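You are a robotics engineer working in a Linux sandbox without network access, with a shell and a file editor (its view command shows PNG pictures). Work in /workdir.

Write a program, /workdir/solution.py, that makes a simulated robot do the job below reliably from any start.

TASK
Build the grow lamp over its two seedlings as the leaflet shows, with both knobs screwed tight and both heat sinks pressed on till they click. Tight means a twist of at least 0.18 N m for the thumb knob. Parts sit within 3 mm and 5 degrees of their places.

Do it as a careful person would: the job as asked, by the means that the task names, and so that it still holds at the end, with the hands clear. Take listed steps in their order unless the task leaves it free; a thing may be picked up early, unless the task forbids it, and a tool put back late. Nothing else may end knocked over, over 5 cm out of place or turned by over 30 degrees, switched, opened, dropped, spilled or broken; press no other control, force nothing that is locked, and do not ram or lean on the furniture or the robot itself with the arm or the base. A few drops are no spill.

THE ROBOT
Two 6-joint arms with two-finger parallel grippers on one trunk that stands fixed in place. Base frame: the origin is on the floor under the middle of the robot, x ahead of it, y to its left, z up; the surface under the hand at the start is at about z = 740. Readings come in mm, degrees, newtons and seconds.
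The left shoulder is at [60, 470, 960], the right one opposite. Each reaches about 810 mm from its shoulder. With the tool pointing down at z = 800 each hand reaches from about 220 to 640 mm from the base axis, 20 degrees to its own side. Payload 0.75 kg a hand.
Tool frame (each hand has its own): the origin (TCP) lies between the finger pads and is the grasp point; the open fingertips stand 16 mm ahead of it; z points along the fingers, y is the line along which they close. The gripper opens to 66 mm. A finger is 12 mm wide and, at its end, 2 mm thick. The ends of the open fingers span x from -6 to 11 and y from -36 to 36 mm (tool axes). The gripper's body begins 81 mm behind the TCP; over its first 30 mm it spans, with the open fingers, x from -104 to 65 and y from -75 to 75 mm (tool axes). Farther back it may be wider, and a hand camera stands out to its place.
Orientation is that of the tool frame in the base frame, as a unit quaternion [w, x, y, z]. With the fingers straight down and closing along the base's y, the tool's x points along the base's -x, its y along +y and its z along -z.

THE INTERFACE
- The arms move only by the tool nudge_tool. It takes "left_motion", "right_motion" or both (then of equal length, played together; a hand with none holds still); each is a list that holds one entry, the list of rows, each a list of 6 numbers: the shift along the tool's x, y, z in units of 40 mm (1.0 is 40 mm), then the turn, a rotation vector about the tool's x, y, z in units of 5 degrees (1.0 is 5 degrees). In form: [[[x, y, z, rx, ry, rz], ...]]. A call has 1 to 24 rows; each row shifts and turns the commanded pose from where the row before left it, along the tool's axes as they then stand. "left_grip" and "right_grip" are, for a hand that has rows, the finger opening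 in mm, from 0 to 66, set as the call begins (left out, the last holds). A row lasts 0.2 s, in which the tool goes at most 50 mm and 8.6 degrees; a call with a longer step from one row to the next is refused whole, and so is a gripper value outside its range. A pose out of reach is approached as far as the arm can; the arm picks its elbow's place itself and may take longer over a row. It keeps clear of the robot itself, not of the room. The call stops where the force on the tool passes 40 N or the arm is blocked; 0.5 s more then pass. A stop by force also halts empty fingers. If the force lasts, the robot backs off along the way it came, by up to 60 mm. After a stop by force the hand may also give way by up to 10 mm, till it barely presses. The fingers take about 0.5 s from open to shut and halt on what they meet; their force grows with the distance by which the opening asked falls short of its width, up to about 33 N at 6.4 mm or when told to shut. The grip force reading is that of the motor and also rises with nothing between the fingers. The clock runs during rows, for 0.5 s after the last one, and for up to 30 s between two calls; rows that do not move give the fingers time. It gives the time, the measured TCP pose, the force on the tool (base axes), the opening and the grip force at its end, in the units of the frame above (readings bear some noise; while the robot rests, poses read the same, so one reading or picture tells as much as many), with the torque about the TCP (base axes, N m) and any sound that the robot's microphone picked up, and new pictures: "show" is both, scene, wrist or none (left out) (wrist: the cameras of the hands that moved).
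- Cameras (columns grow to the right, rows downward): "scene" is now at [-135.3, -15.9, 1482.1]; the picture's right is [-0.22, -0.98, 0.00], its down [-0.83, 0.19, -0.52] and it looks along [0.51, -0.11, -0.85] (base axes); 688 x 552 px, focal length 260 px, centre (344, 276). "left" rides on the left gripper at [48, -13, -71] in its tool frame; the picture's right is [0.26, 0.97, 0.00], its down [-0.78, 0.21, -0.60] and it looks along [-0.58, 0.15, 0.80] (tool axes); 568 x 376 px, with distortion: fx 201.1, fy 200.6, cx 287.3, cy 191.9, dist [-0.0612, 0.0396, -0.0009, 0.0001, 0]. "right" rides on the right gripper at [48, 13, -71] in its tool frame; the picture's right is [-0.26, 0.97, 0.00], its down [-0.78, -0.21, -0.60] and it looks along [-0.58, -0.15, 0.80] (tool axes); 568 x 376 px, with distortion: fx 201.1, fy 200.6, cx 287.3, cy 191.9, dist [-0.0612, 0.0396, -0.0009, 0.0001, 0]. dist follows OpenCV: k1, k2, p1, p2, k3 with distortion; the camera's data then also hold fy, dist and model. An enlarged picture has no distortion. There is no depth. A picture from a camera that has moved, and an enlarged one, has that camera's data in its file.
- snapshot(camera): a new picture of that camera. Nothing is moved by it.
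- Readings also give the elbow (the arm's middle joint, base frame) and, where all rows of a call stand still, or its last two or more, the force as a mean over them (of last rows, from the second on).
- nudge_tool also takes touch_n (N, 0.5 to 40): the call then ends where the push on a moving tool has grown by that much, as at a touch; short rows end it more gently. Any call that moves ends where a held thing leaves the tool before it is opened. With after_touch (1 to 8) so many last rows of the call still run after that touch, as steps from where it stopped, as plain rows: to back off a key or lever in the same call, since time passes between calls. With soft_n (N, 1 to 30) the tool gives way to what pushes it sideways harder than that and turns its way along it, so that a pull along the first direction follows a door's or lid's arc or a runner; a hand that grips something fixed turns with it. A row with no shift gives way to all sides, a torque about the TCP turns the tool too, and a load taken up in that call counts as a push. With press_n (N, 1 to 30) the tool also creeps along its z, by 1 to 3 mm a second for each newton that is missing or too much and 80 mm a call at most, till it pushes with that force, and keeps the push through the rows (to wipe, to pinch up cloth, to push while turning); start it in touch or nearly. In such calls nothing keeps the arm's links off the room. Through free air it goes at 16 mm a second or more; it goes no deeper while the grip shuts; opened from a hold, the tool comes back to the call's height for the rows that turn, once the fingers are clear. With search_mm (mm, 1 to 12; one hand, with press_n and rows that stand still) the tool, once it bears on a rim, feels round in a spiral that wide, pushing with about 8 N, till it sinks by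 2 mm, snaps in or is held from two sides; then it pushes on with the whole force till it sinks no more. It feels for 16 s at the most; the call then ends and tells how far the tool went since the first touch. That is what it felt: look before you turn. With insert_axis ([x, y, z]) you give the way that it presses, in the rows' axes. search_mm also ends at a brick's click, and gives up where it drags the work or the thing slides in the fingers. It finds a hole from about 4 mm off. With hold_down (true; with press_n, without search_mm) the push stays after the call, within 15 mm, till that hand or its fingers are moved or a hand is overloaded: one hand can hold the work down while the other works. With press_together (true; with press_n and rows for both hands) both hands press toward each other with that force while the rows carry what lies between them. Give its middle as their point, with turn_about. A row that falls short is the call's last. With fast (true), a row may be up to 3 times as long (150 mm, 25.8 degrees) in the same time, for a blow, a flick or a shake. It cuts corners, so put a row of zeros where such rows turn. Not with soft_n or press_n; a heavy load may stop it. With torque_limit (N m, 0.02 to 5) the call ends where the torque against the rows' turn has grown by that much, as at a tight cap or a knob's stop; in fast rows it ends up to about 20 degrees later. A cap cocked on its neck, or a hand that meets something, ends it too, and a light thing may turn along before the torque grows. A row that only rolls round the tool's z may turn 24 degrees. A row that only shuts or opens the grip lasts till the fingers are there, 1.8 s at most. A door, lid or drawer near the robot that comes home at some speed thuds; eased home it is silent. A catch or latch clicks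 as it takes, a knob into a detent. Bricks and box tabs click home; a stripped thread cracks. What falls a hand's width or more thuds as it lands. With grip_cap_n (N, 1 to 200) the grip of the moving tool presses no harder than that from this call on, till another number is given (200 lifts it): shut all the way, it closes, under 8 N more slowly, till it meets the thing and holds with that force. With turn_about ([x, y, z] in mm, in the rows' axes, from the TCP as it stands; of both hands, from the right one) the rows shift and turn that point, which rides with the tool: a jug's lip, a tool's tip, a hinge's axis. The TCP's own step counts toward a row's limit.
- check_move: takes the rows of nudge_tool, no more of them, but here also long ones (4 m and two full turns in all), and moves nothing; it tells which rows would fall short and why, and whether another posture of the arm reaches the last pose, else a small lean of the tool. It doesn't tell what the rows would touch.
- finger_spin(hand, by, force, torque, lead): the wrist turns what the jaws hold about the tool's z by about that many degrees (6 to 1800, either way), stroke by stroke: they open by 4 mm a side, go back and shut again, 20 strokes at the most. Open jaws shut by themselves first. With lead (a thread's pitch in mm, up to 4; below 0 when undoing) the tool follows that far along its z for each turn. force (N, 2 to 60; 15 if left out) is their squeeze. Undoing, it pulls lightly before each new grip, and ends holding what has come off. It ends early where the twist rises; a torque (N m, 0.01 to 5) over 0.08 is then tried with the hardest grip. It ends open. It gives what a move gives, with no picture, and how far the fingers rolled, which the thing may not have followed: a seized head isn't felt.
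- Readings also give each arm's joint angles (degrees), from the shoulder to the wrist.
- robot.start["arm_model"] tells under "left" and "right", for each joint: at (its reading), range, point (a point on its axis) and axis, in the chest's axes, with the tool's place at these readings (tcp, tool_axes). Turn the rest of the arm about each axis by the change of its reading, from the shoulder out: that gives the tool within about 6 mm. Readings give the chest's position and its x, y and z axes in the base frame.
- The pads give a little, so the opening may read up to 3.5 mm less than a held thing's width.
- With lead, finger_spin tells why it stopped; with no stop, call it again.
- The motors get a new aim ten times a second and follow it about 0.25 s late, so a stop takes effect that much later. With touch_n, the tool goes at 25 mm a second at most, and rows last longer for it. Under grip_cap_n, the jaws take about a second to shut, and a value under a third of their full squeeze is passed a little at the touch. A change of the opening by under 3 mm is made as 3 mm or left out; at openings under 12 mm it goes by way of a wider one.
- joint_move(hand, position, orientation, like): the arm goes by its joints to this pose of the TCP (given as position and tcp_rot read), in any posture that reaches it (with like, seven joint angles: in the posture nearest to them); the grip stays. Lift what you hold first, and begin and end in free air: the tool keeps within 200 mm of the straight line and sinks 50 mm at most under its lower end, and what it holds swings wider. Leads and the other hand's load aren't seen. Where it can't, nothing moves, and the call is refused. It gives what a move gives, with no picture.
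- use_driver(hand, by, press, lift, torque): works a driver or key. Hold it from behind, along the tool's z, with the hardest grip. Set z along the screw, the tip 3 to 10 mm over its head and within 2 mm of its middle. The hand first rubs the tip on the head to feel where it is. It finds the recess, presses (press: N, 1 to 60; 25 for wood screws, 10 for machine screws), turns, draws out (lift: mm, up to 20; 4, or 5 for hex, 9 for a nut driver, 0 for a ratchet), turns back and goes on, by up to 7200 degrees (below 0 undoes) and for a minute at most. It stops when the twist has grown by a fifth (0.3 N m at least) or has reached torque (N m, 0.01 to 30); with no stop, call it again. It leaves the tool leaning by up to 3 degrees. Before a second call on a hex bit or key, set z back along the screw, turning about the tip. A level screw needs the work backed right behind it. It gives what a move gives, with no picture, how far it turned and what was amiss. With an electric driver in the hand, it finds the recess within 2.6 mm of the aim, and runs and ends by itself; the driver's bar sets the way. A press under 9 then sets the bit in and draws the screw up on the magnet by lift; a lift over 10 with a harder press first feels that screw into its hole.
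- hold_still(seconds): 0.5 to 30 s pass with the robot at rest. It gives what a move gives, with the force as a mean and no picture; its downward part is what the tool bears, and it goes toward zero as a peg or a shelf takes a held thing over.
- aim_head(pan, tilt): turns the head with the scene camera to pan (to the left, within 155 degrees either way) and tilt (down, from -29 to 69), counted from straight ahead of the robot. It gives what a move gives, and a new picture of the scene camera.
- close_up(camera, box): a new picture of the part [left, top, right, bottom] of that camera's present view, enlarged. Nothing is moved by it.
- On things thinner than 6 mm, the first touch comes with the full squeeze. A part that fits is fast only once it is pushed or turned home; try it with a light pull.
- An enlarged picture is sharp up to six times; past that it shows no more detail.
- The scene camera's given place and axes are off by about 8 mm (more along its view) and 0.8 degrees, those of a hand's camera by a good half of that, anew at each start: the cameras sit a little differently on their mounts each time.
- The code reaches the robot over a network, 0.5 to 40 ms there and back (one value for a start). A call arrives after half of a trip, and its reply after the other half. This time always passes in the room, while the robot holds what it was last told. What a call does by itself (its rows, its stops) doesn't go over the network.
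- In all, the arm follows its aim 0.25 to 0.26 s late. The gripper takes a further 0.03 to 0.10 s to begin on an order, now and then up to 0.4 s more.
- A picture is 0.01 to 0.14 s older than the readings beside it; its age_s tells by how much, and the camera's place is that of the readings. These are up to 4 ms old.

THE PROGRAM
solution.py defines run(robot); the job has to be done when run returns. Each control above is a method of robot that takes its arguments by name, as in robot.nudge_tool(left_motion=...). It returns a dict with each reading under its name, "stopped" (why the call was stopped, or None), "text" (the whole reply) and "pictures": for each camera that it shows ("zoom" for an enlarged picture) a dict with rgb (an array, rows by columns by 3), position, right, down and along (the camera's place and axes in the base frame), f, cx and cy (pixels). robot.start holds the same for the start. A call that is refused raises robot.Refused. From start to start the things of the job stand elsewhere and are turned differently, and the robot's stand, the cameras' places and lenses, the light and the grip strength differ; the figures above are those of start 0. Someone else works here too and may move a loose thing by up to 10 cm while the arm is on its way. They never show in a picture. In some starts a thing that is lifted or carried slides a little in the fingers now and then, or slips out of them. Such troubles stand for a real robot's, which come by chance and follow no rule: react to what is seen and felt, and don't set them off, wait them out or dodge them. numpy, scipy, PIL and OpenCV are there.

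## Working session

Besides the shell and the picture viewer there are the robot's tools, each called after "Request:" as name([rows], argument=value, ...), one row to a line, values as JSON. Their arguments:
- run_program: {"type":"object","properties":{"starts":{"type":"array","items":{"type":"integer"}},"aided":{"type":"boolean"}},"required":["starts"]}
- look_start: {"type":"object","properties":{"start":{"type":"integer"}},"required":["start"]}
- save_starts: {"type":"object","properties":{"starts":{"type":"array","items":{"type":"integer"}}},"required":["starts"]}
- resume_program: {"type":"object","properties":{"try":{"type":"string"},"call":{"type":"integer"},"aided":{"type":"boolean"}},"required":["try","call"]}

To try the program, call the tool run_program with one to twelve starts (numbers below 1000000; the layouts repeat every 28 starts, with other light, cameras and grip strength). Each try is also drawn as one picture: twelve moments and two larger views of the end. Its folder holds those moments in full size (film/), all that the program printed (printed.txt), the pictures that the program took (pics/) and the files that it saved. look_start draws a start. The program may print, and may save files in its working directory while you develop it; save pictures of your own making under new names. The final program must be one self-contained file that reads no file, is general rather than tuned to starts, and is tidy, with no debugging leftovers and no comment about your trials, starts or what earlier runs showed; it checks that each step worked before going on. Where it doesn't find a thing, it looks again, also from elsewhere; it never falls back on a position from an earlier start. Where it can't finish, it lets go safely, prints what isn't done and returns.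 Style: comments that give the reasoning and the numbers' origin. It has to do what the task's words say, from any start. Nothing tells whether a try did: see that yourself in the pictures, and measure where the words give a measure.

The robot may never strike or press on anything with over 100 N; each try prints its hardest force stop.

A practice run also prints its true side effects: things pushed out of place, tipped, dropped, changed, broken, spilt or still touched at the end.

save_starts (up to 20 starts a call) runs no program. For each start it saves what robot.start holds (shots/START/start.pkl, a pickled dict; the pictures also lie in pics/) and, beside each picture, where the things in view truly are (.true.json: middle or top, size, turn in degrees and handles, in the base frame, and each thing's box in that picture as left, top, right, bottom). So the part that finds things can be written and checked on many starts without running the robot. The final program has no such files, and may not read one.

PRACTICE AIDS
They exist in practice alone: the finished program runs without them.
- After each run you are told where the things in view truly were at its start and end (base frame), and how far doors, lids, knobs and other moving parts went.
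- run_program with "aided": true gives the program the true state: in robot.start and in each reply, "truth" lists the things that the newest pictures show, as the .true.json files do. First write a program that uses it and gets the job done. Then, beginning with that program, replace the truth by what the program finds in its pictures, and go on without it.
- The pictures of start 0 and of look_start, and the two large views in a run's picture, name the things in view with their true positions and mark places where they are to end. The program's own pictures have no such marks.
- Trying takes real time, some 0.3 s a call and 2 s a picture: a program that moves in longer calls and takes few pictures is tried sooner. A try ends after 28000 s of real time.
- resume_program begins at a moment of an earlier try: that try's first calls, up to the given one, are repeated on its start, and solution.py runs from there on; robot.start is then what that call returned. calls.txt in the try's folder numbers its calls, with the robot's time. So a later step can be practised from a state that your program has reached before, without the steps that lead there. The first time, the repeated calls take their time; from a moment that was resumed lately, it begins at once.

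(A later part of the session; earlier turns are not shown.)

```bash
cd /workdir && cat src/20_vision.py src/30_arm.py
```

```text
# ---------------------------------------------------------------- pictures and outline fitting

SEEN = 0.45  # the share of an outline that must lie on edges; a wrong match gets about 0.3


def camera_pose(picture):
    u, _, v = np.linalg.svd(np.column_stack([picture["right"], picture["down"], picture["along"]]))
    return pose(picture["position"], u @ v)


def jogged(m, step, frame):
    """The pose m moved by a step (shifts, turns) given in that frame of the part."""
    return m @ frame @ pose(step[:3], step[3:]) @ inv(frame)


class View:
    """An enlarged (so undistorted) picture, with the camera's pose and whatever blocks its sight."""

    def __init__(self, picture, camera):
        self.rgb = picture["rgb"]
        self.lab = cv2.cvtColor(self.rgb.astype(np.float32) / 255, cv2.COLOR_RGB2Lab)
        self.f = picture["f"]
        self.middle = np.array([picture["cx"], picture["cy"]]) - 0.5
        self.size = np.array(self.rgb.shape[1::-1])
        self.camera = camera
        self.blocked = np.zeros(self.rgb.shape[:2], np.uint8)

    def pixels(self, points, camera=None):
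        seen = apply(inv(self.camera if camera is None else camera), points)
        return self.middle + self.f * seen[..., :2] / np.maximum(seen[..., 2:], 5.0)

    def block(self, corners):
        """Mark the picture of a convex body as not to be trusted."""
        hull = cv2.convexHull(np.clip(self.pixels(corners), -2e4, 2e4).astype(np.int32))
        cv2.fillConvexPoly(self.blocked, hull, 1)

    def open_at(self, uv):
        x, y = np.clip(np.round(uv), 0, self.size - 1).astype(int).T
        return (uv > 3).all(1) & (uv < self.size - 4).all(1) & (self.blocked[y, x] == 0)

    def on_plane(self, uv, height):
        ray = self.camera[:3, :3] @ np.append((np.asarray(uv) - self.middle) / self.f, 1)
        return self.camera[:3, 3] + ray * (height - self.camera[2, 3]) / ray[2]

    def scale(self, point):
        """Pixels per mm at that point."""
        return self.f / max(apply(inv(self.camera), point)[2], 20.0)

    def outline(self, shape, m, others=()):
        """The edges of the shape at pose m that this view shows: samples, pixels, outward normals."""
        eye = self.camera[:3, 3]
        edges = shape.edges(apply(inv(m), eye))
        points = apply(m, edges.at)
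        uv = self.pixels(points)
        keep = self.open_at(uv)
        for other, where in others:
            keep[keep] = ~other.hides(apply(inv(where), points[keep]), apply(inv(where), eye))
        edges, points, uv = edges.only(keep), points[keep], uv[keep]
        along = self.pixels(points + 0.05 * edges.along @ m[:3, :3].T) - uv
        normal = along[:, ::-1] * (1, -1) / (norm(along, axis=1)[:, None] + 1e-9)
        outward = self.pixels(points + 0.05 * edges.out @ m[:3, :3].T) - uv
        return edges, uv, normal * np.where((normal * outward).sum(1) < 0, -1, 1)[:, None]

    def find_edges(self, edges, uv, normal, span):
        """Look span pixels either way along each normal; gives the offsets and strengths of the best steps."""
        steps = np.arange(-span - 2, span + 2.01, 0.5)
        profile = 0
        for aside in (-2, -1, 0, 1, 2):
            at = (uv + aside * normal[:, ::-1] * (1, -1))[:, None] + steps[:, None] * normal[:, None]
            profile = profile + cv2.remap(self.lab, at.astype(np.float32), None, cv2.INTER_LINEAR,
                                          borderMode=cv2.BORDER_REPLICATE) / 5
        change, steps = profile[:, :-4] - profile[:, 4:], steps[2:-2]
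        # Against other things a part's colour says which way the step must go; a crease may go either way.
        strength = np.where(edges.hue.any(1)[:, None], np.maximum((change * edges.hue[:, None]).sum(2), 0),
                            norm(change, axis=2))
        peak = np.zeros(strength.shape, bool)
        peak[:, 1:-1] = (strength[:, 1:-1] >= strength[:, 2:]) & (strength[:, 1:-1] > strength[:, :-2])
        best = np.clip((np.sqrt(strength) * peak * np.exp(-(steps / span) ** 2)).argmax(1), 1, len(steps) - 2)
        a, b, c = (strength[np.arange(len(uv)), best + k] for k in (-1, 0, 1))
        offset = steps[best] + 0.25 * np.clip((a - c) / np.minimum(a - 2 * b + c, -1e-6), -2, 2)
        return offset, b * peak[np.arange(len(uv)), best]

    def search(self, shape, m, extent, others=(), frame=np.eye(4), budget=5000):
        """Try a grid of poses within extent of m (steps as in jogged); gives the best score and pose."""
        edges, uv, normal = self.outline(shape, m, others)
        if len(uv) < 8:
            return 0.0, m
        few = slice(None, None, len(uv) // 160 + 1)
        edges, uv, normal, extent = edges.only(few), uv[few], normal[few], np.array(extent, float)
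        # The grid is as fine as the budget allows, and the picture is blurred to match it.
        travel = extent * [np.percentile(norm(self.pixels(apply(jogged(m, d, frame), edges.at)) - uv, axis=1), 80)
                           for d in np.eye(6)]
        pitch = 1.5
        while np.prod(2 * np.round(travel / pitch) + 1) > budget:
            pitch *= 1.15
        counts = np.round(travel / pitch).astype(int)
        grid = np.array(list(itertools.product(*[np.arange(-n, n + 1) / max(n, 1) for n in counts])))
        moves = grid * extent
        turned = apply(inv(frame), edges.at) @ Rotation.from_rotvec(-moves[:, 3:], degrees=True).as_matrix()
        shrink = max(1.0, pitch / 2)
        small = cv2.resize(cv2.GaussianBlur(self.lab, (0, 0), 0.45 * pitch), None, fx=1 / shrink, fy=1 / shrink)
        gx, gy = (cv2.Sobel(small, cv2.CV_32F, dx, 1 - dx) * pitch / shrink / 6 for dx in (1, 0))
        cells = np.clip((self.pixels(apply(m @ frame, turned + moves[:, None, :3])) + 0.5) / shrink, 0,
                        np.array(small.shape[1::-1]) - 1).astype(int)
        score = np.zeros(len(moves))
        for i, ((c, s), hue, weight) in enumerate(zip(normal, edges.hue, edges.weight)):
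            x, y = gx[cells[:, i, 1], cells[:, i, 0]], gy[cells[:, i, 1], cells[:, i, 0]]
            step = np.maximum(-(c * x + s * y) @ hue, 0) if hue.any() else norm(c * x + s * y, axis=1)
            score += weight * np.tanh(np.maximum(step - norm(c * y - s * x, axis=1), 0) / 5)
        score *= (1 - 0.03 * (grid ** 2).sum(1)) / (edges.weight.sum() + 3)
        best = jogged(m, moves[score.argmax()], frame)
        if pitch > 3.5:
            return self.search(shape, best, extent * np.minimum(1.7 / np.maximum(counts, 1), 0.7), others, frame)
        return score.max(), best


def edge_weights(edges, offset, strength, span):
    """Faint edges and those far off the outline count for little."""
    return edges.weight * np.clip(strength / 8, 0, 1) / (1 + (offset / (0.3 * span)) ** 2) ** 2


def fit(views, shape, start, freedom, spans=(2.5, 1.5, 1.0, 0.7), others=(), prior=None, frame=np.eye(4)):
    """Refine a pose till the shape's edges lie on those in the views.

    freedom is how far the pose may be from the prior (steps as in jogged), spans how far
    edges are sought in each round (mm). Gives the pose, the matched share of the outline and the covariance.
    """
    m, prior, stiffness = start, start if prior is None else prior, np.diag(1 / np.square(freedom, dtype=float))
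    for span_mm in spans:
        found = []
        for view in views:
            edges, uv, normal = view.outline(shape, m, others)
            if len(uv):
                span = max(2.0, span_mm * view.scale(m[:3, 3]))
                offset, strength = view.find_edges(edges, uv, normal, span)
                found.append((view, edges, uv + offset[:, None] * normal, normal, strength, span))
        if not found:
            return m, 0.0, inv(stiffness)
        for _ in range(3):
            drift = inv(prior @ frame) @ m @ frame
            lhs, rhs = stiffness.copy(), -stiffness @ np.r_[drift[:3, 3], turn_of(drift[:3, :3])]
            matched = total = 0
            for view, edges, target, normal, strength, span in found:
                miss = [((view.pixels(apply(jogged(m, d, frame), edges.at)) - target) * normal).sum(1)
                        for d in np.vstack([np.zeros(6), 0.01 * np.eye(6)])]
                slope = (np.column_stack(miss[1:]) - miss[0][:, None]) / 0.01
                # Neighbouring samples err alike, so each is taken as good to half a search span only.
                weight = edge_weights(edges, miss[0], strength, span) / (0.5 * span) ** 2
                lhs += slope.T @ (weight[:, None] * slope)
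                rhs -= slope.T @ (weight * miss[0])
                matched += edges.weight[(np.abs(miss[0]) < 0.55 * span) & (strength > 2.5)].sum()
                total += edges.weight.sum()
            step = np.linalg.solve(lhs, rhs)
            m, share = jogged(m, step, frame), matched / (total + 3)
    return m, share, inv(lhs)



def locate(views, shape, m, extent, freedom, others=(), frame=np.eye(4)):
    """Search the first view within extent of m, then fit in all; gives what fit gives."""
    count = int(np.ceil(extent[5] / 12))  # the outline is worked out anew every 24 degrees
    yaws = (np.arange(count) * 2 + 1 - count) * extent[5] / count if count else [0]
    extent = (*extent[:5], extent[5] / max(count, 1))
    _, start = max((views[0].search(shape, jogged(m, (0, 0, 0, 0, 0, yaw), frame), extent, others, frame)
                    for yaw in yaws), key=lambda found: found[0])
    # The prior keeps the height and tilt that are expected, at the place and turn that were found.
    drift = inv(m @ frame) @ start @ frame
    prior = jogged(m, (*drift[:2, 3], 0, 0, 0, yaw_of(drift)), frame)
    pixel = 1 / views[0].scale(start[:3, 3])
    return fit(views, shape, start, freedom, np.maximum((1.6, 1.1, 0.7, 0.6), np.array((6, 4, 3, 2.5)) * pixel),
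               others, prior, frame)

# ---------------------------------------------------------------- the arms

UPPER_ARM, FOREARM, HAND = np.array([60.0, 0.0, 300.0]), 300.0, 199.8  # from arm_model
JOINT_LOW = np.array([-170, -100, 2, -170, -100, -170.0])  # arm_model's ranges, less a margin
JOINT_HIGH = np.array([170, 68, 172, 170, 120, 170.0])
STRETCH = 598.0  # shoulder to wrist; the links add up to 606, and the aim must be free to lead
# A sliding joint trails its aim by this much (degrees); the shoulder's share grows with the arm's reach.
FRICTION = np.array([0.13, 0.0, 0.40, 0.22, 0.22, 0.18])
SHOULDER_FRICTION = 0.0022  # degrees per mm of reach
SLIP = np.array([0.05, 0.09, 0.10, 0.12, 0.12, 0.12])  # scatter of where a joint sticks again (degrees)


def about_y(angle):
    c, s = np.cos(np.radians(angle)), np.sin(np.radians(angle))
    return np.array([[c, 0, s], [0, 1, 0], [-s, 0, c]])


def about_z(angle):
    c, s = np.cos(np.radians(angle)), np.sin(np.radians(angle))
    return np.array([[c, -s, 0], [s, c, 0], [0, 0, 1]])


class Arm:
    """One arm. Poses given to it and read from it are true ones, with the joints' zero errors taken out.

    The controller's aim can't be read, so it is tracked here. Each joint trails that aim by its
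    friction and sags a little; moves lead the aim by the one and learn the other as they go.
    """

    def __init__(self, rig, name):
        self.rig, self.name = rig, name
        self.sign = 1 if name == "right" else -1
        model = rig.robot.start["arm_model"][name]
        self.shoulder = np.array(model["point"][1]) + np.round(rig.robot.start["chest position"])
        self.zero = np.zeros(6)  # true joint angles less read ones
        self.bias = np.array([0, -0.4, 0.1, 0, -0.2, 0])  # aim less angle, friction aside
        self.way = np.zeros(6)  # -1 to 1: which way each joint last slid
        self.read(rig.robot.start)
        self.aim = self.chain(self.q)[2]
        self.lens = rig.robot.start["pictures"][name]
        self.nominal_mount = inv(self.aim) @ camera_pose(self.lens)
        self.mount = self.nominal_mount
        self.opening = 66.0
        self.load, self.hold = None, None  # the thing in the fingers, and its pose in the tool's frame

    def chain(self, q):
        """Joint points, joint axes and tool pose at these angles."""
        s = self.sign
        swing = about_z(s * q[0])
        elbow = self.shoulder + swing @ about_y(q[1]) @ UPPER_ARM
        fore = swing @ about_y(q[1] + q[2])
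        wrist = elbow + FOREARM * fore[:, 2]
        hand = fore @ about_z(s * q[3]) @ about_y(q[4])
        points = np.array([self.shoulder, self.shoulder, elbow, wrist, wrist, wrist])
        axes = np.array([s * UP, swing[:, 1], swing[:, 1], s * fore[:, 2], hand[:, 1], s * hand[:, 2]])
        return points, axes, pose(wrist + HAND * hand[:, 2], hand @ about_z(s * q[5]))

    def solve(self, m):
        """Joint angles for a pose, elbow up and wrist bent down; out of reach, the arm is stretched."""
        x, y, z = m[:3, 3] - HAND * m[:3, 2] - self.shoulder
        upper, span = norm(UPPER_ARM), norm([x, y, z])
        bend = np.arccos(np.clip((span ** 2 - upper ** 2 - FOREARM ** 2) / (2 * upper * FOREARM), -1, 1))
        lift = np.arctan2(np.hypot(x, y), z) - np.arctan2(FOREARM * np.sin(bend), upper + FOREARM * np.cos(bend))
        crook = np.arctan2(UPPER_ARM[0], UPPER_ARM[2])
        swing, q1, q2 = np.degrees([np.arctan2(y, x), lift - crook, bend + crook])
        r = (about_z(swing) @ about_y(q1 + q2)).T @ m[:3, :3]
        q3, q4, q5 = np.degrees([np.arctan2(r[1, 2], r[0, 2]), np.arccos(np.clip(r[2, 2], -1, 1)),
                                 np.arctan2(r[2, 1], -r[2, 0])])
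        return np.array([self.sign * swing, q1, q2, self.sign * q3, q4, self.sign * q5])

    def angles(self, m):
        """The read angles at which the tool truly stands at m."""
        return self.solve(m) - self.zero

    def true_pose(self, q):
        return self.chain(q + self.zero)[2]

    def slack(self, m):
        """How far inside its reach (mm) and joint ranges (degrees) the arm is at m; below 0 it can't."""
        if norm(m[:3, 3] - HAND * m[:3, 2] - self.shoulder) > STRETCH + 6:
            return -10.0
        q = self.angles(m)
        span = norm(self.chain(q)[0][3] - self.shoulder)
        # The wrist is kept well bent and the forearm little rolled: a straight wrist flips over.
        return min(STRETCH - span, *(q - JOINT_LOW), *(JOINT_HIGH - q), q[4] - 15, 75 - abs(q[3]))

    def read(self, reply):
        """Fuse the readings of pose (0.1 mm, 0.12 degrees) and joints (0.1 degrees) into joint angles."""
        q = np.delete(np.array(reply[self.name + "_joint angles"], float), 2)
        w, x, y, z = reply[self.name + "_tcp_rot"]
        points, axes, m = self.chain(q)
        miss = np.r_[(reply[self.name + "_position"] - m[:3, 3]) / 0.1,
                     turn_of(Rotation.from_quat([x, y, z, w]).as_matrix() @ m[:3, :3].T) / 0.12, np.zeros(6)]
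        slope = np.vstack([np.radians(np.cross(axes, m[:3, 3] - points).T) / 0.1, axes.T / 0.12, np.eye(6) / 0.1])
        self.q = q + np.linalg.lstsq(slope, miss, rcond=None)[0]
        self.gap = reply[self.name + "_finger_gap"]

    @property
    def tool(self):
        return self.true_pose(self.q)

    def send(self, aims, **options):
        """Play a list of aim poses as rows; ends at the first stop and tells why."""
        for first in range(0, len(aims), 24):
            rows, before = [], self.aim
            for aim in aims[first:first + 24]:
                step = inv(before) @ aim
                rows.append([*map(float, step[:3, 3] / 40), *map(float, turn_of(step[:3, :3]) / 5)])
                before = aim
            reply = self.rig.call("nudge_tool", **{self.name + "_motion": [rows], self.name + "_grip": self.opening},
                                  **options)
            self.aim = before
            if reply["stopped"] or "out of reach" in reply["text"]:
                self.aim = self.chain(self.q)[2]
                return reply["stopped"] or "out of reach"
        return None

    def follow(self, path, pace=30.0, free=True, rest=0, **options):
        """Go through a list of joint angles at up to pace mm a row, easing in and out."""
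        path = np.array([self.q] + list(path))
        fine = np.vstack([path[:1]] + [np.linspace(a, b, int(np.abs(b - a).max() / 2) + 2)[1:]
                                       for a, b in zip(path, path[1:])])
        poses = [self.chain(q)[2] for q in fine]
        # A degree of turn counts as 5 mm, which keeps 30 mm rows within 6 degrees.
        way = np.cumsum([0] + [max(norm(b[:3, 3] - a[:3, 3]), 5 * norm(turn_of(a[:3, :3].T @ b[:3, :3]))) + 1e-6
                               for a, b in zip(poses, poses[1:])])
        steps = []
        while sum(steps) < way[-1]:
            count = len(steps) + 1
            steps = [min(pace, 4 * 2.2 ** i, 2.5 * 2.0 ** (count - 1 - i)) for i in range(count)]
        marks = np.cumsum(steps) * way[-1] / sum(steps)
        start, before, aims = self.q, self.q, []
        self.way *= 0.6  # a joint that is not needed is eased, or it would creep on
        for q in np.column_stack([np.interp(marks, way, column) for column in fine.T]):
            self.way = np.clip(self.way + (q - before) / 0.03, -1, 1)
            friction = FRICTION.copy()
            friction[1] = SHOULDER_FRICTION * norm((self.chain(q)[0][3] - self.shoulder)[:2])
            aims.append(self.chain(q + self.bias + self.way * friction)[2])
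            before = q
        stop = self.send(aims + aims[-1:] * rest, **options)
        if free and not stop:
            driven = (np.abs(self.way) > 0.9) & (np.abs(before - start) > 0.02)
            self.bias += 0.8 * driven * np.clip(before - self.q, -1, 1)
        return stop

    def line(self, goal, pace=15.0, **options):
        """Straight to a pose."""
        here = self.tool
        count = int(max(norm(goal[:3, 3] - here[:3, 3]) / 10, norm(turn_of(here[:3, :3].T @ goal[:3, :3])) / 3)) + 1
        return self.follow([self.angles(between(here, goal, (i + 1) / count)) for i in range(count)], pace, **options)

    def settle(self, goal, point=(0, 0, 0), side=0.5, height=1.5, tilt=0.7, spin=1.0, tries=5):
        """Bring that point of the tool to where the goal pose has it, within these tolerances.

        Every joint that slides adds its own scatter, so only those move that are worth it.
        """
        weight = 1 / np.array([side, side, height, tilt, tilt, spin])
        for left in range(tries, -1, -1):
            points, axes, here = self.chain(self.q + self.zero)
            miss = weight * np.r_[apply(goal, point) - apply(here, point), turn_of(goal[:3, :3] @ here[:3, :3].T)]
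            worst = max(norm(miss[:2]), *np.abs(miss[2:]))
            if worst < 1 or not left:
                return worst
            slope = weight[:, None] * np.vstack([np.radians(np.cross(axes, apply(here, point) - points).T), axes.T])
            options = []
            for used in list(itertools.product((0, 1), repeat=6))[1:]:
                part = slope * used
                step = np.linalg.solve(part.T @ part + 0.3 * np.eye(6), part.T @ miss)
                options.append((norm(miss - part @ step) ** 2 + 0.5 * norm(part * SLIP) ** 2, used, step))
            self.follow([self.q + min(options)[2]])

    def grip(self, opening, force=200, rows=1):
        self.opening = float(opening)
        self.send([self.aim] * rows, grip_cap_n=force)
        return self.gap
```

```bash
cd /workdir && cat src/40_rig.py src/60_job.py
```

```text
# ---------------------------------------------------------------- what stands on the table

CELL, MAP_CORNER, MAP_SIZE = 2.5, np.array([100.0, -800.0]), np.array([360, 640])
CRUISE = TABLE + 95  # long moves stay above any loose part (the pots are 80 high), wherever it may have got to


def cells_of(points):
    return np.clip((points[..., :2] - MAP_CORNER) / CELL + 0.5, 0, MAP_SIZE - 1).astype(np.int32)


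def disc(radius):
    return cv2.getStructuringElement(cv2.MORPH_ELLIPSE, (2 * int(round(radius)) + 1,) * 2)


class Ground:
    """A height map of the clutter and the given things, widened by a small margin and by a large one."""

    def __init__(self, clutter, things):
        tops = np.full(MAP_SIZE, TABLE, np.float32)
        hulls = [apply(thing.pose, hull) for thing in things for hull in thing.kind.bulk]
        for hull in sorted(hulls, key=lambda hull: hull[:, 2].max()):
            cv2.fillConvexPoly(tops, cv2.convexHull(cells_of(hull)[:, ::-1].copy()), float(hull[:, 2].max()))
        self.tops = np.maximum(tops, clutter)
        self.near, self.wide = (cv2.dilate(self.tops, disc(margin / CELL)) for margin in (2.5, 15))

    def headroom(self, points):
        """The least height of the points above the map, with the small margin and with the large one."""
        x, y = cells_of(points).T
        return (points[:, 2] - self.near[x, y]).min(), (points[:, 2] - self.wide[x, y]).min()


# ---------------------------------------------------------------- the robot as a whole

class Rig:
    """Both arms and the cameras, and what is known of the table."""

    def __init__(self, robot):
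        self.robot, self.arms, self.things = robot, [], []
        self.arms = [Arm(self, name) for name in ("right", "left")]
        self.clutter = np.full(MAP_SIZE, TABLE, np.float32)
        self.heard = ""

    def call(self, name, **arguments):
        reply = getattr(self.robot, name)(**arguments)
        if "left_position" in reply:
            self.heard += reply["text"]
            for arm in self.arms:
                arm.read(reply)
                if arm.load:
                    arm.load.pose = arm.tool @ arm.hold
        return reply

    def all(self, kind):
        return [thing for thing in self.things if thing.kind is kind]

    def ground(self, *without):
        held = [arm.load for arm in self.arms]
        return Ground(self.clutter, [thing for thing in self.things if thing not in without and thing not in held])

    # ------------------------------------------------------------ moving

    def body(self, arm, q, gap, load=True):
        """Points on the hand, its load and the forearm at these joint angles."""
        joints, _, tool = arm.chain(q + arm.zero)
        forearm = np.linspace(joints[3], joints[2], 14)[:, None] + grid((-36, 36), (-36, 36), (-42, -42), pitch=18)
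        points = [apply(tool, gripper_points(gap)), forearm.reshape(-1, 3)]
        if load and arm.load:
            points.append(apply(tool @ arm.hold, arm.load.kind.shape.hull[::3]))
        return np.vstack(points)

    def route(self, arm, goal):
        """Joint angles along a way to the goal: up, across as low as is safe, and down."""
        ground, ends = self.ground(), (arm.tool, goal)

        def aloft(m, height):
            m = raised(m, max(0, height - m[2, 3]))
            x, y, z = m[:3, 3] - HAND * m[:3, 2] - arm.shoulder
            excess = max(0, 1 - np.sqrt(STRETCH ** 2 - z ** 2) / np.hypot(x, y))
            return shifted(m, (-excess * x, -excess * y, 0))

        def headroom(path):
            return np.min([(*ground.headroom(points), points[:, 2].min())
                           for points in (self.body(arm, q, max(arm.gap, arm.opening)) for q in path)], axis=0)

        floor = CRUISE if norm((goal - ends[0])[:2, 3]) > 70 else TABLE
        allowed = min(0, *(headroom([arm.angles(m)])[0] for m in ends)) - 1
        lowest = min(m[2, 3] for m in ends)
        # A way round by the front of the table is taken only if it saves much height.
        for _, height, detour in sorted((height + 90 * detour, height, detour) for detour in (0, 1)
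                                        for height in np.arange(lowest, 1160, 15)):
            up, down = ([arm.angles(aloft(m, z)) for z in np.linspace(m[2, 3], height, 9)] for m in ends)
            marks = [up[-1], down[-1]]
            if detour:
                middle = arm.true_pose(np.mean(marks, axis=0))
                marks.insert(1, arm.angles(aloft(shifted(middle, (250 - middle[0, 3], 0, 0)), height)))
            across = [q for a, b in zip(marks, marks[1:])
                      for q in np.linspace(a, b, int(np.abs((b - a) * (1, 1, 1, .4, .4, .25)).max() / 1.5) + 2)]
            if all(wide > 12 and low > floor for _, wide, low in (headroom([q]) for q in across)) and \
                    headroom(up + down)[0] > allowed and all(arm.slack(arm.true_pose(q)) > -2 for q in marks):
                return up + across + down[::-1]
        raise Trouble(f"the {arm.name} arm finds no free way")

    def travel(self, arm, goal):
        for other in self.arms:
            if other is not arm:
                self.park(other)
        stop = arm.follow(self.route(arm, goal), 35)
        if stop:
            raise Trouble(f"the {arm.name} arm was stopped on its way: {stop}")

    def park(self, arm):
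        """Out of the other arm's way and out of the head camera's sight of the parts."""
        spot = tool_pose((250, -arm.sign * 480, 1030))
        if norm(arm.tool[:3, 3] - spot[:3, 3]) > 30:
            arm.follow(self.route(arm, spot), 40)

    # ------------------------------------------------------------ looking with a hand's camera

    def view(self, arm, points, margin=6.0):
        """An enlarged picture of these points and margin mm round them, with the fingers masked."""
        lens = arm.lens
        size = np.array(lens["rgb"].shape[1::-1])
        seen = apply(inv(arm.tool @ arm.mount), points)
        depth = np.maximum(seen[:, 2:], 20)
        low, high = (np.clip((lens["cx"], lens["cy"]) + lens["f"] * (seen[:, :2] + sign * margin) / depth, 0, size)
                     for sign in (-1, 1))
        low, high = low.min(0), high.max(0)
        half = size / 2 * max(1 / 6, *((high - low) / size))
        middle = np.clip((low + high) / 2, half, size - half)
        picture = self.call("close_up", camera=arm.name, box=[*map(float, middle - half), *map(float, middle + half)])
        picture = picture["pictures"]["zoom"]
        # The joints creep a little after a move, so their angles are taken from the picture's own data.
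        q = arm.solve(camera_pose(picture) @ inv(arm.nominal_mount))
        view = self.masked(View(picture, arm.true_pose(q) @ arm.mount), arm, arm.true_pose(q))
        view.q = q
        return view

    def masked(self, view, arm, tool):
        view.tool = tool
        for side in (-1, 1):
            sections = apply(tool, finger_sections(arm.gap, side))
            for pair in zip(sections, sections[1:]):
                view.block(np.vstack(pair))
        return view

    def others(self, thing):
        """The things that may stand in the way of a look at this one."""
        return [(other.kind.shape, other.pose) for other in self.things
                if other is not thing and norm((other.at - thing.at)[:2]) < 260]

    # ------------------------------------------------------------ calibration

    def vantages(self, arm, target, count):
        """Poses that see the target well, in postures as unlike each other as the room allows."""
        ground, found = self.ground(), []
        towards = np.degrees(np.arctan2(*(target - arm.shoulder)[1::-1]))
        for heading, lean, roll, distance in itertools.product(range(-80, 81, 20), (-10, 5, 20, 35), (-45, 0, 45),
                                                               (150, 210)):
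            m = tool_pose(target, towards + heading, lean) @ pose(by=(0, 0, roll)) @ pose((-10, 0, -distance))
            if arm.slack(m) > 3 and ground.headroom(self.body(arm, arm.angles(m), 66))[1] > 55:
                found.append(arm.angles(m))
        found = np.array(found)
        scaled = found / (found.std(0) + 1)
        chosen = [norm(scaled - scaled.mean(0), axis=1).argmin()]
        while len(chosen) < count:
            chosen.append(norm(scaled[:, None] - scaled[chosen], axis=2).min(1).argmax())
        order = chosen[:1] + sorted(chosen[1:], key=lambda i: found[i, 5])
        return [arm.true_pose(found[i]) for i in order]

    def calibrate(self, base):
        """Find the joints' zero errors and the cameras' true mounts from several looks at the base."""
        sights, first = [], base.pose
        # Expected errors: the joints, the cameras (from the task's text), and the base as the head saw it.
        spread = np.array(([1, 1, 1, 2, 2, 2] + [3, 3, 3, .35, .35, .35]) * 2 + [20, 20, 2])

        def unpack(x):
            for arm, own in zip(self.arms, x[:24].reshape(2, 12)):
                arm.zero, arm.mount = own[:6], pose(own[6:9], own[9:]) @ arm.nominal_mount
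            base.pose = first @ upright((*x[24:26], 0), x[26])

        def misfit(x):
            unpack(x)
            misses = [x / spread]
            for arm, q, seen, whiten in sights:
                drift = inv(arm.true_pose(q) @ arm.mount @ seen) @ base.pose
                misses.append(whiten @ np.r_[drift[:3, 3], turn_of(drift[:3, :3])])
            return np.concatenate(misses)

        x = np.zeros(27)
        for arm in self.arms:
            good = 0
            for m in self.vantages(arm, base.at + 15 * UP, 7):
                self.travel(arm, m)
                doubt = (45, 15, 8)[min(good, 2)]
                view = self.view(arm, apply(base.pose, BASE.shape.hull), doubt)
                _, m = view.search(BASE.shape, base.pose, (doubt, doubt, doubt / 3, 0, 0, doubt / 5), self.others(base))
                m, share, cover = fit([view], BASE.shape, m, (20, 20, 20, 4, 4, 4), (7, 5, 3, 2, 1.3, 1),
                                      self.others(base))
                if share > 0.55:
                    good += 1
                    # The arm model itself is good to about 0.4 mm and 0.15 degrees.
                    whiten = inv(np.linalg.cholesky(cover + np.diag([.16] * 3 + [.02] * 3)))
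                    sights.append((arm, view.q, inv(view.camera) @ m, whiten))
                    x = least_squares(misfit, x, x_scale=spread, loss="soft_l1", f_scale=2.5, max_nfev=12).x
                    unpack(x)
            if good < 3:
                raise Trouble(f"the {arm.name} hand's camera can't make out the base")
        return base.pose @ inv(first)


# ---------------------------------------------------------------- the job

class Builder(Handler):
    """Builds the lamp in the leaflet's order."""

    def mount(self, kind, place):
        """Fit one of the loose parts of this kind in the place, and check that it sits there."""
        for _ in range(10):
            loose = [thing for thing in self.all(kind) if not thing.fitted]
            (cost, arm, grip, target, end), thing = min(((self.plan(thing, place), thing) for thing in loose),
                                                        key=lambda option: option[0][0])
            if cost == np.inf:
                raise Trouble(f"no grip reaches the {kind.name}")
            if not self.pick(arm, thing, grip):
                continue
            self.put(arm, target, end)
            self.let_go(arm, kind)
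            if self.sits(arm, thing, target) and target is place:
                thing.fitted = True
                return thing
        raise Trouble(f"the {kind.name} is not in its place")

    def sits(self, arm, thing, place):
        if not self.sight(arm, thing, reach=4, spin=4, sink=6, tilt=3):
            raise Trouble(f"the {thing.kind.name} is not seen at its place")
        miss = inv(place.pose) @ thing.pose
        return norm(miss[:3, 3]) < 2.5 and tilt_of(miss) < 4

    def build(self):
        base = self.all(BASE)[0]
        sides = (1, -1)
        saucer = self.mount(SAUCER, Place(base, (0, 0, PLATE), 6))
        for side in sides:
            self.mount(POT, Place(saucer, (side * HOLE, 0, 2.5), 10))
        posts = [self.mount(POST, Place(base, (side * STUD, 0, PLATE), 38 - PLATE)) for side in sides]
        bar = self.mount(BAR, Studs(posts))
```

```bash
cd /workdir && cat src/50_handling.py
```

```text
# ---------------------------------------------------------------- planning grips

LEANS = range(0, 50, 5)


class Place:
    """Where a part goes: a point in the frame of the thing that carries it (none: a spot on the table).

    depth is how far the part travels from first meeting its carrier till it is seated.
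    """

    def __init__(self, carrier, at, depth=0.0, yaw=0.0):
        self.carrier, self.at, self.depth, self.yaw = carrier, np.array(at, float), depth, yaw
        self.marks = [carrier] if carrier else []

    @property
    def pose(self):
        if not self.carrier:
            return upright(self.at, self.yaw)
        return upright(apply(self.carrier.pose, self.at), yaw_of(self.carrier.pose))

    def focus(self, mark):
        """The point of that mark that matters for this place."""
        return raised(self.pose, self.depth)[:3, 3]


class Studs(Place):
    """The bar's place, given by the tips of the two studs."""

    def __init__(self, posts):
        super().__init__(posts[0], (0, 0, 0), POST_TOP - SHOULDER)
        self.marks = posts

    @property
    def pose(self):
        a, b = (self.focus(post) for post in self.marks)
        return upright((a + b) / 2 - self.depth * UP, np.degrees(np.arctan2(*(a - b)[1::-1])))

    def focus(self, mark):
        return apply(mark.pose, (0, 0, POST_TOP))


def standing(m):
    return upright(m[:3, 3], yaw_of(m))


def hover_of(kind):
    """How far above the grip the open fingers are clear of the part."""
    return kind.height - kind.tip + 12


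class Planner(Rig):
    """Chooses arm and grip for each move of a part."""

    def grips(self, arm, kind, m, ground, rise):
        """The cost of each grip (heading, lean, offset) that is possible on a part at m and rise above it."""
        costs = {}
        for grip in itertools.product(kind.headings, LEANS, kind.offsets):
            tool = standing(m) @ kind.grip(*grip)
            slack = arm.slack(tool)
            if slack < 0 or arm.slack(raised(tool, rise)) < 0:
                continue
            q = arm.angles(tool)
            near, wide = ground.headroom(self.body(arm, q, kind.opening, load=False))
            if near > 0:
                costs[grip] = (grip[1] / 15 + grip[2] / 25 + 2 * (wide < 0) + max(0, 1 - slack / 12)
                               + abs(q[5]) / 120 + abs(q[3]) / 40)
        return costs

    def strokes(self, arm, m, costs):
        """For a knob at m: how far each of these grips can be turned clockwise, in whole lobes."""
        spans = {}
        for heading, lean, offset in costs:
            roll, span = arm.angles(standing(m) @ KNOB.grip(heading, lean))[5], 0
            while span < 270 and ((heading - span - 15) % 360, lean, offset) in costs:
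                roll, before = arm.angles(standing(m) @ KNOB.grip(heading - span - 15, lean))[5], roll
                if abs(roll - before) > 90:
                    break
                span += 15
            spans[heading, lean, offset] = span // 45 * 45
        return spans

    def endings(self, arm, thing, place):
        """The cost of each grip with which the thing can be put in that place."""
        kind = thing.kind
        costs = self.grips(arm, kind, place.pose, self.ground(thing), max(hover_of(kind), place.depth + 20))
        if kind is KNOB and place.carrier:
            spans = self.strokes(arm, place.pose, costs)
            costs = {grip: 0.2 * costs[grip] + grip[1] / 4 + 500 / spans[grip] for grip in costs if spans[grip]}
        return costs

    @staticmethod
    def pair(kind, first, second):
        """The cheapest two grips that are the same on the part, up to its symmetry: cost, first, second."""
        best = {}
        for grip in sorted(second, key=second.get, reverse=True):
            best[grip[0] % kind.symmetry if kind.keyed else 0, *grip[1:]] = grip
        pairs = [(grip, best.get((grip[0] % kind.symmetry if kind.keyed else 0, *grip[1:]))) for grip in first]
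        return min([(first[a] + second[b], a, b) for a, b in pairs if b], default=(np.inf, None, None))

    def spots(self, thing):
        """Bare spots of the table near the middle, where a part can wait for the other arm."""
        bare = ndimage.distance_transform_edt(self.ground(thing).tops < TABLE + 1) * CELL
        bare = np.minimum(bare, self.table_edge)
        radius = norm(thing.kind.shape.hull[:, :2], axis=1).max()
        points = grid((220, 520), (-200, 200), pitch=20)
        room = bare[tuple(cells_of(points).T)] - radius
        found = []
        for i in np.argsort(np.abs(points[:, 1]) + points[:, 0] - 4 * np.minimum(room, 35)):
            if room[i] > 12 and all(norm(points[i] - other) > 45 for other in found):
                found.append(points[i])
        return [(*point, TABLE) for point in found[:8]]

    def plan(self, thing, place):
        """The cheapest next move of the thing towards its place: cost, arm, grip, where to, grip there."""
        kind, ground = thing.kind, self.ground(thing)
        starts = {arm: self.grips(arm, kind, thing.pose, ground, hover_of(kind)) for arm in self.arms}
        ends = {arm: self.endings(arm, thing, place) for arm in self.arms}
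        moves = [(cost, arm, a, place, b) for arm in self.arms for cost, a, b in [self.pair(kind, starts[arm], ends[arm])]]
        # Setting a part down on the way costs time and is one more chance for a slip.
        least = 6 + sum(min([np.inf] + [c for costs in side.values() for c in costs.values()]) for side in (starts, ends))
        if kind not in (BAR, SAUCER) and min(move[0] for move in moves) > least + 2:
            loose = copy.copy(kind)
            loose.headings = range(0, 360, 15)
            for spot in self.spots(thing):
                there = {arm: self.grips(arm, loose, pose(spot), ground, hover_of(kind)) for arm in self.arms}
                for yaw, first, second in itertools.product(range(0, kind.symmetry if kind.keyed else 1, 15),
                                                            self.arms, self.arms):
                    turned = [{((heading - yaw) % 360, *rest): cost for (heading, *rest), cost in there[arm].items()}
                              for arm in (first, second)]
                    cost, a, b = self.pair(kind, starts[first], turned[0])
                    cost += 6 + self.pair(kind, turned[1], ends[second])[0]
                    moves.append((cost, first, a, Place(None, spot, yaw=yaw), b))
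        return min(moves, key=lambda move: move[0])


# ---------------------------------------------------------------- picking and placing

class Handler(Planner):
    """Picks parts up and puts them in their places, looking before and after each contact."""

    def sight(self, arm, thing, reach=8.0, spin=8.0, sink=3.0, tilt=0.7):
        """Look at a thing that should be within reach mm and spin degrees of its pose; tells whether it is."""
        kind = thing.kind
        view = self.view(arm, apply(thing.pose, kind.shape.hull), reach + 3)
        spin = min(spin, kind.symmetry / 2)
        m, share, _ = locate([view], kind.shape, thing.pose, (reach, reach, sink, 0, 0, spin),
                             (5, 5, sink / 2, tilt, tilt, 5 if spin else 0.01), self.others(thing))
        if share > SEEN:
            thing.pose = m
        return share > SEEN

    def sight_load(self, arm):
        """Measure how the load lies in the fingers; it may have slid or swung between the pads."""
        thing, kind = arm.load, arm.load.kind
        view = self.view(arm, apply(thing.pose, kind.shape.hull), 5)
        m = view.tool @ arm.hold
        pads = inv(m) @ upright(apply(view.tool, (0, 0, 9)), yaw_of(view.tool))
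        spin = 10 if kind in (KNOB, SINK) else 0
        for extent in ((3, 1, 2, 0, 3, spin), (9, 1, 9, 0, 15, spin)):
            found, share, _ = locate([view], kind.shape, m, extent, (3, 1.5, 3, 1, 5, 3 if kind.symmetry else .01),
                                     frame=pads)
            if share > SEEN:
                arm.hold = inv(view.tool) @ found
                thing.pose = found
                return
        raise Trouble(f"the {kind.name} is not seen in the fingers")

    def pick(self, arm, thing, grip):
        """Take the thing with that grip. Gives False, with nothing touched, if it stands otherwise than planned."""
        kind, planned = thing.kind, thing.pose
        arm.opening = kind.opening
        self.travel(arm, raised(standing(planned) @ kind.grip(*grip), hover_of(kind)))
        if not self.sight(arm, thing, spin=8 if thing.measured else 90):
            self.find_again(arm, thing)
            return False
        thing.measured = True
        if not kind.keyed:
            turned = wrap(yaw_of(thing.pose) - yaw_of(planned))
            grip = (grip[0] - turned, *grip[1:])
        elif abs(wrap(yaw_of(thing.pose) - yaw_of(planned))) > 6:
            return False
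        tool = standing(thing.pose) @ kind.grip(*grip)
        if min(arm.slack(tool), arm.slack(raised(tool, hover_of(kind)))) < -2:
            return False
        arm.line(raised(tool, hover_of(kind) - 6))
        arm.settle(raised(tool, hover_of(kind) - 8), side=1.5, height=4, tilt=1.5, spin=2)
        arm.line(raised(tool, 4), 10, free=False)
        if arm.tool[2, 3] > tool[2, 3] + 8:
            arm.line(raised(tool, hover_of(kind)), free=False)
            raise Trouble(f"the fingers met something over the {kind.name}")
        arm.settle(tool, side=1.0, height=0.8, tilt=1.0, spin=1.5)
        gap = arm.grip(0, kind.force, 4)
        if not kind.width - 4.5 < gap < kind.width + 2:
            self.let_go(arm, kind)
            raise Trouble(f"the fingers shut to {gap} mm on the {kind.name}")
        # The fingers centre the part between them.
        arm.load, arm.hold = thing, inv(arm.tool) @ thing.pose
        arm.hold[1, 3] -= apply(arm.hold, inv(thing.pose)[:3] @ np.append(tool[:3, 3], 1))[1]
        arm.line(raised(arm.tool, 30), 10, free=False)
        return True

    def let_go(self, arm, kind):
        """Ease off, open, and rise clear of the part."""
        arm.follow([arm.q], free=False)
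        arm.load = None
        arm.grip(kind.opening, rows=2)
        arm.line(raised(arm.tool, hover_of(kind)), 12)

    def peek(self, arm, place, tool):
        """A pose near the place from which the camera best sees it past the load."""
        ground, thing, best = self.ground(), arm.load, (-np.inf, raised(tool, place.depth + 15))
        lens = arm.lens
        level = upright((0, 0, 0), yaw_of(tool))
        for ahead, aside, above in itertools.product((-25, 0, 25), (-50, -25, 0, 25, 50), (15, 35)):
            m = shifted(tool, apply(level, (ahead, aside, place.depth + above)))
            if arm.slack(m) < 0 or ground.headroom(self.body(arm, arm.angles(m), arm.gap))[0] < 8:
                continue
            view, seen = self.masked(View(lens, m @ arm.mount), arm, m), []
            for mark in place.marks:
                edges = view.outline(mark.kind.shape, mark.pose, [(thing.kind.shape, m @ arm.hold)])[0]
                near = norm(apply(mark.pose, edges.at) - place.focus(mark), axis=1) < thing.kind.surround
                seen.append(np.log(1 + edges.weight[near].sum()))
            best = max(best, (sum(seen) - norm([ahead, aside, above]) / 250, m), key=lambda option: option[0])
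        return best[1]

    def sight_place(self, arm, place):
        """Measure the place with the camera that measures the load, so that their errors cancel."""
        radius = arm.load.kind.surround
        for mark in place.marks:
            hull = apply(mark.pose, mark.kind.shape.hull)
            view = self.view(arm, hull[norm(hull - place.focus(mark), axis=1) < radius], 5)
            frame = inv(mark.pose) @ upright(place.focus(mark), yaw_of(mark.pose))
            spin = 1 if mark.kind.symmetry else 0.01
            m, share, _ = locate([view], mark.kind.shape, mark.pose, (4, 4, 2, 0, 0, 0), (3, 3, 1.5, .4, .4, spin),
                                 self.others(mark), frame)
            if share < SEEN:
                raise Trouble(f"the {mark.kind.name} is not seen where it should be")
            mark.pose = m

    def put(self, arm, place, grip):
        """Bring the load into its place, with that grip's heading; it is still held afterwards."""
        kind = arm.load.kind
        # The load's turn at its place follows from how it lies in the fingers.
        turned = wrap(grip[0] + yaw_of(place.pose) + 180 - yaw_of(arm.tool) + yaw_of(arm.load.pose) - yaw_of(place.pose))
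        turned = np.round(turned / kind.symmetry) * kind.symmetry if kind.keyed and place.carrier else turned

        def seated():
            return place.pose @ upright((0, 0, 0), turned) @ inv(arm.hold)

        for attempt in range(9):
            if attempt % 3 == 0:
                self.travel(arm, self.peek(arm, place, seated()))
                self.check_load(arm)
                self.sight_load(arm)
                self.sight_place(arm, place)
            if self.lower(arm, place, seated()):
                return
        raise Trouble(f"the {kind.name} does not go in")

    def check_load(self, arm):
        if arm.gap < arm.load.kind.width - 6:
            thing, arm.load = arm.load, None
            raise Trouble(f"the {thing.kind.name} slipped out of the fingers")

    def lower(self, arm, place, tool):
        """One try at entering the place; tells whether the load went down to its seat."""
        kind, foot = arm.load.kind, arm.hold[:3, 3]
        # A turn counts by how far it moves the part's ends.
        spin = np.degrees(0.4 / max(kind.shape.high[0], 15))
        arm.line(raised(tool, place.depth + 9))
        arm.line(raised(tool, place.depth + 5))
        arm.settle(raised(tool, place.depth + 2.5), foot, 0.4, 1.2, 0.7, spin)
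        for height in sorted({max(place.depth - 6, -1), max(place.depth - 15, -1), -1}, reverse=True):
            arm.line(raised(tool, height), 3, free=False)
            if apply(arm.tool, foot)[2] - apply(tool, foot)[2] > max(height, 0) + 2.5:
                arm.line(raised(arm.tool, place.depth + 5 + tool[2, 3] - arm.tool[2, 3]), 6, free=False)
                return False
        return True
```

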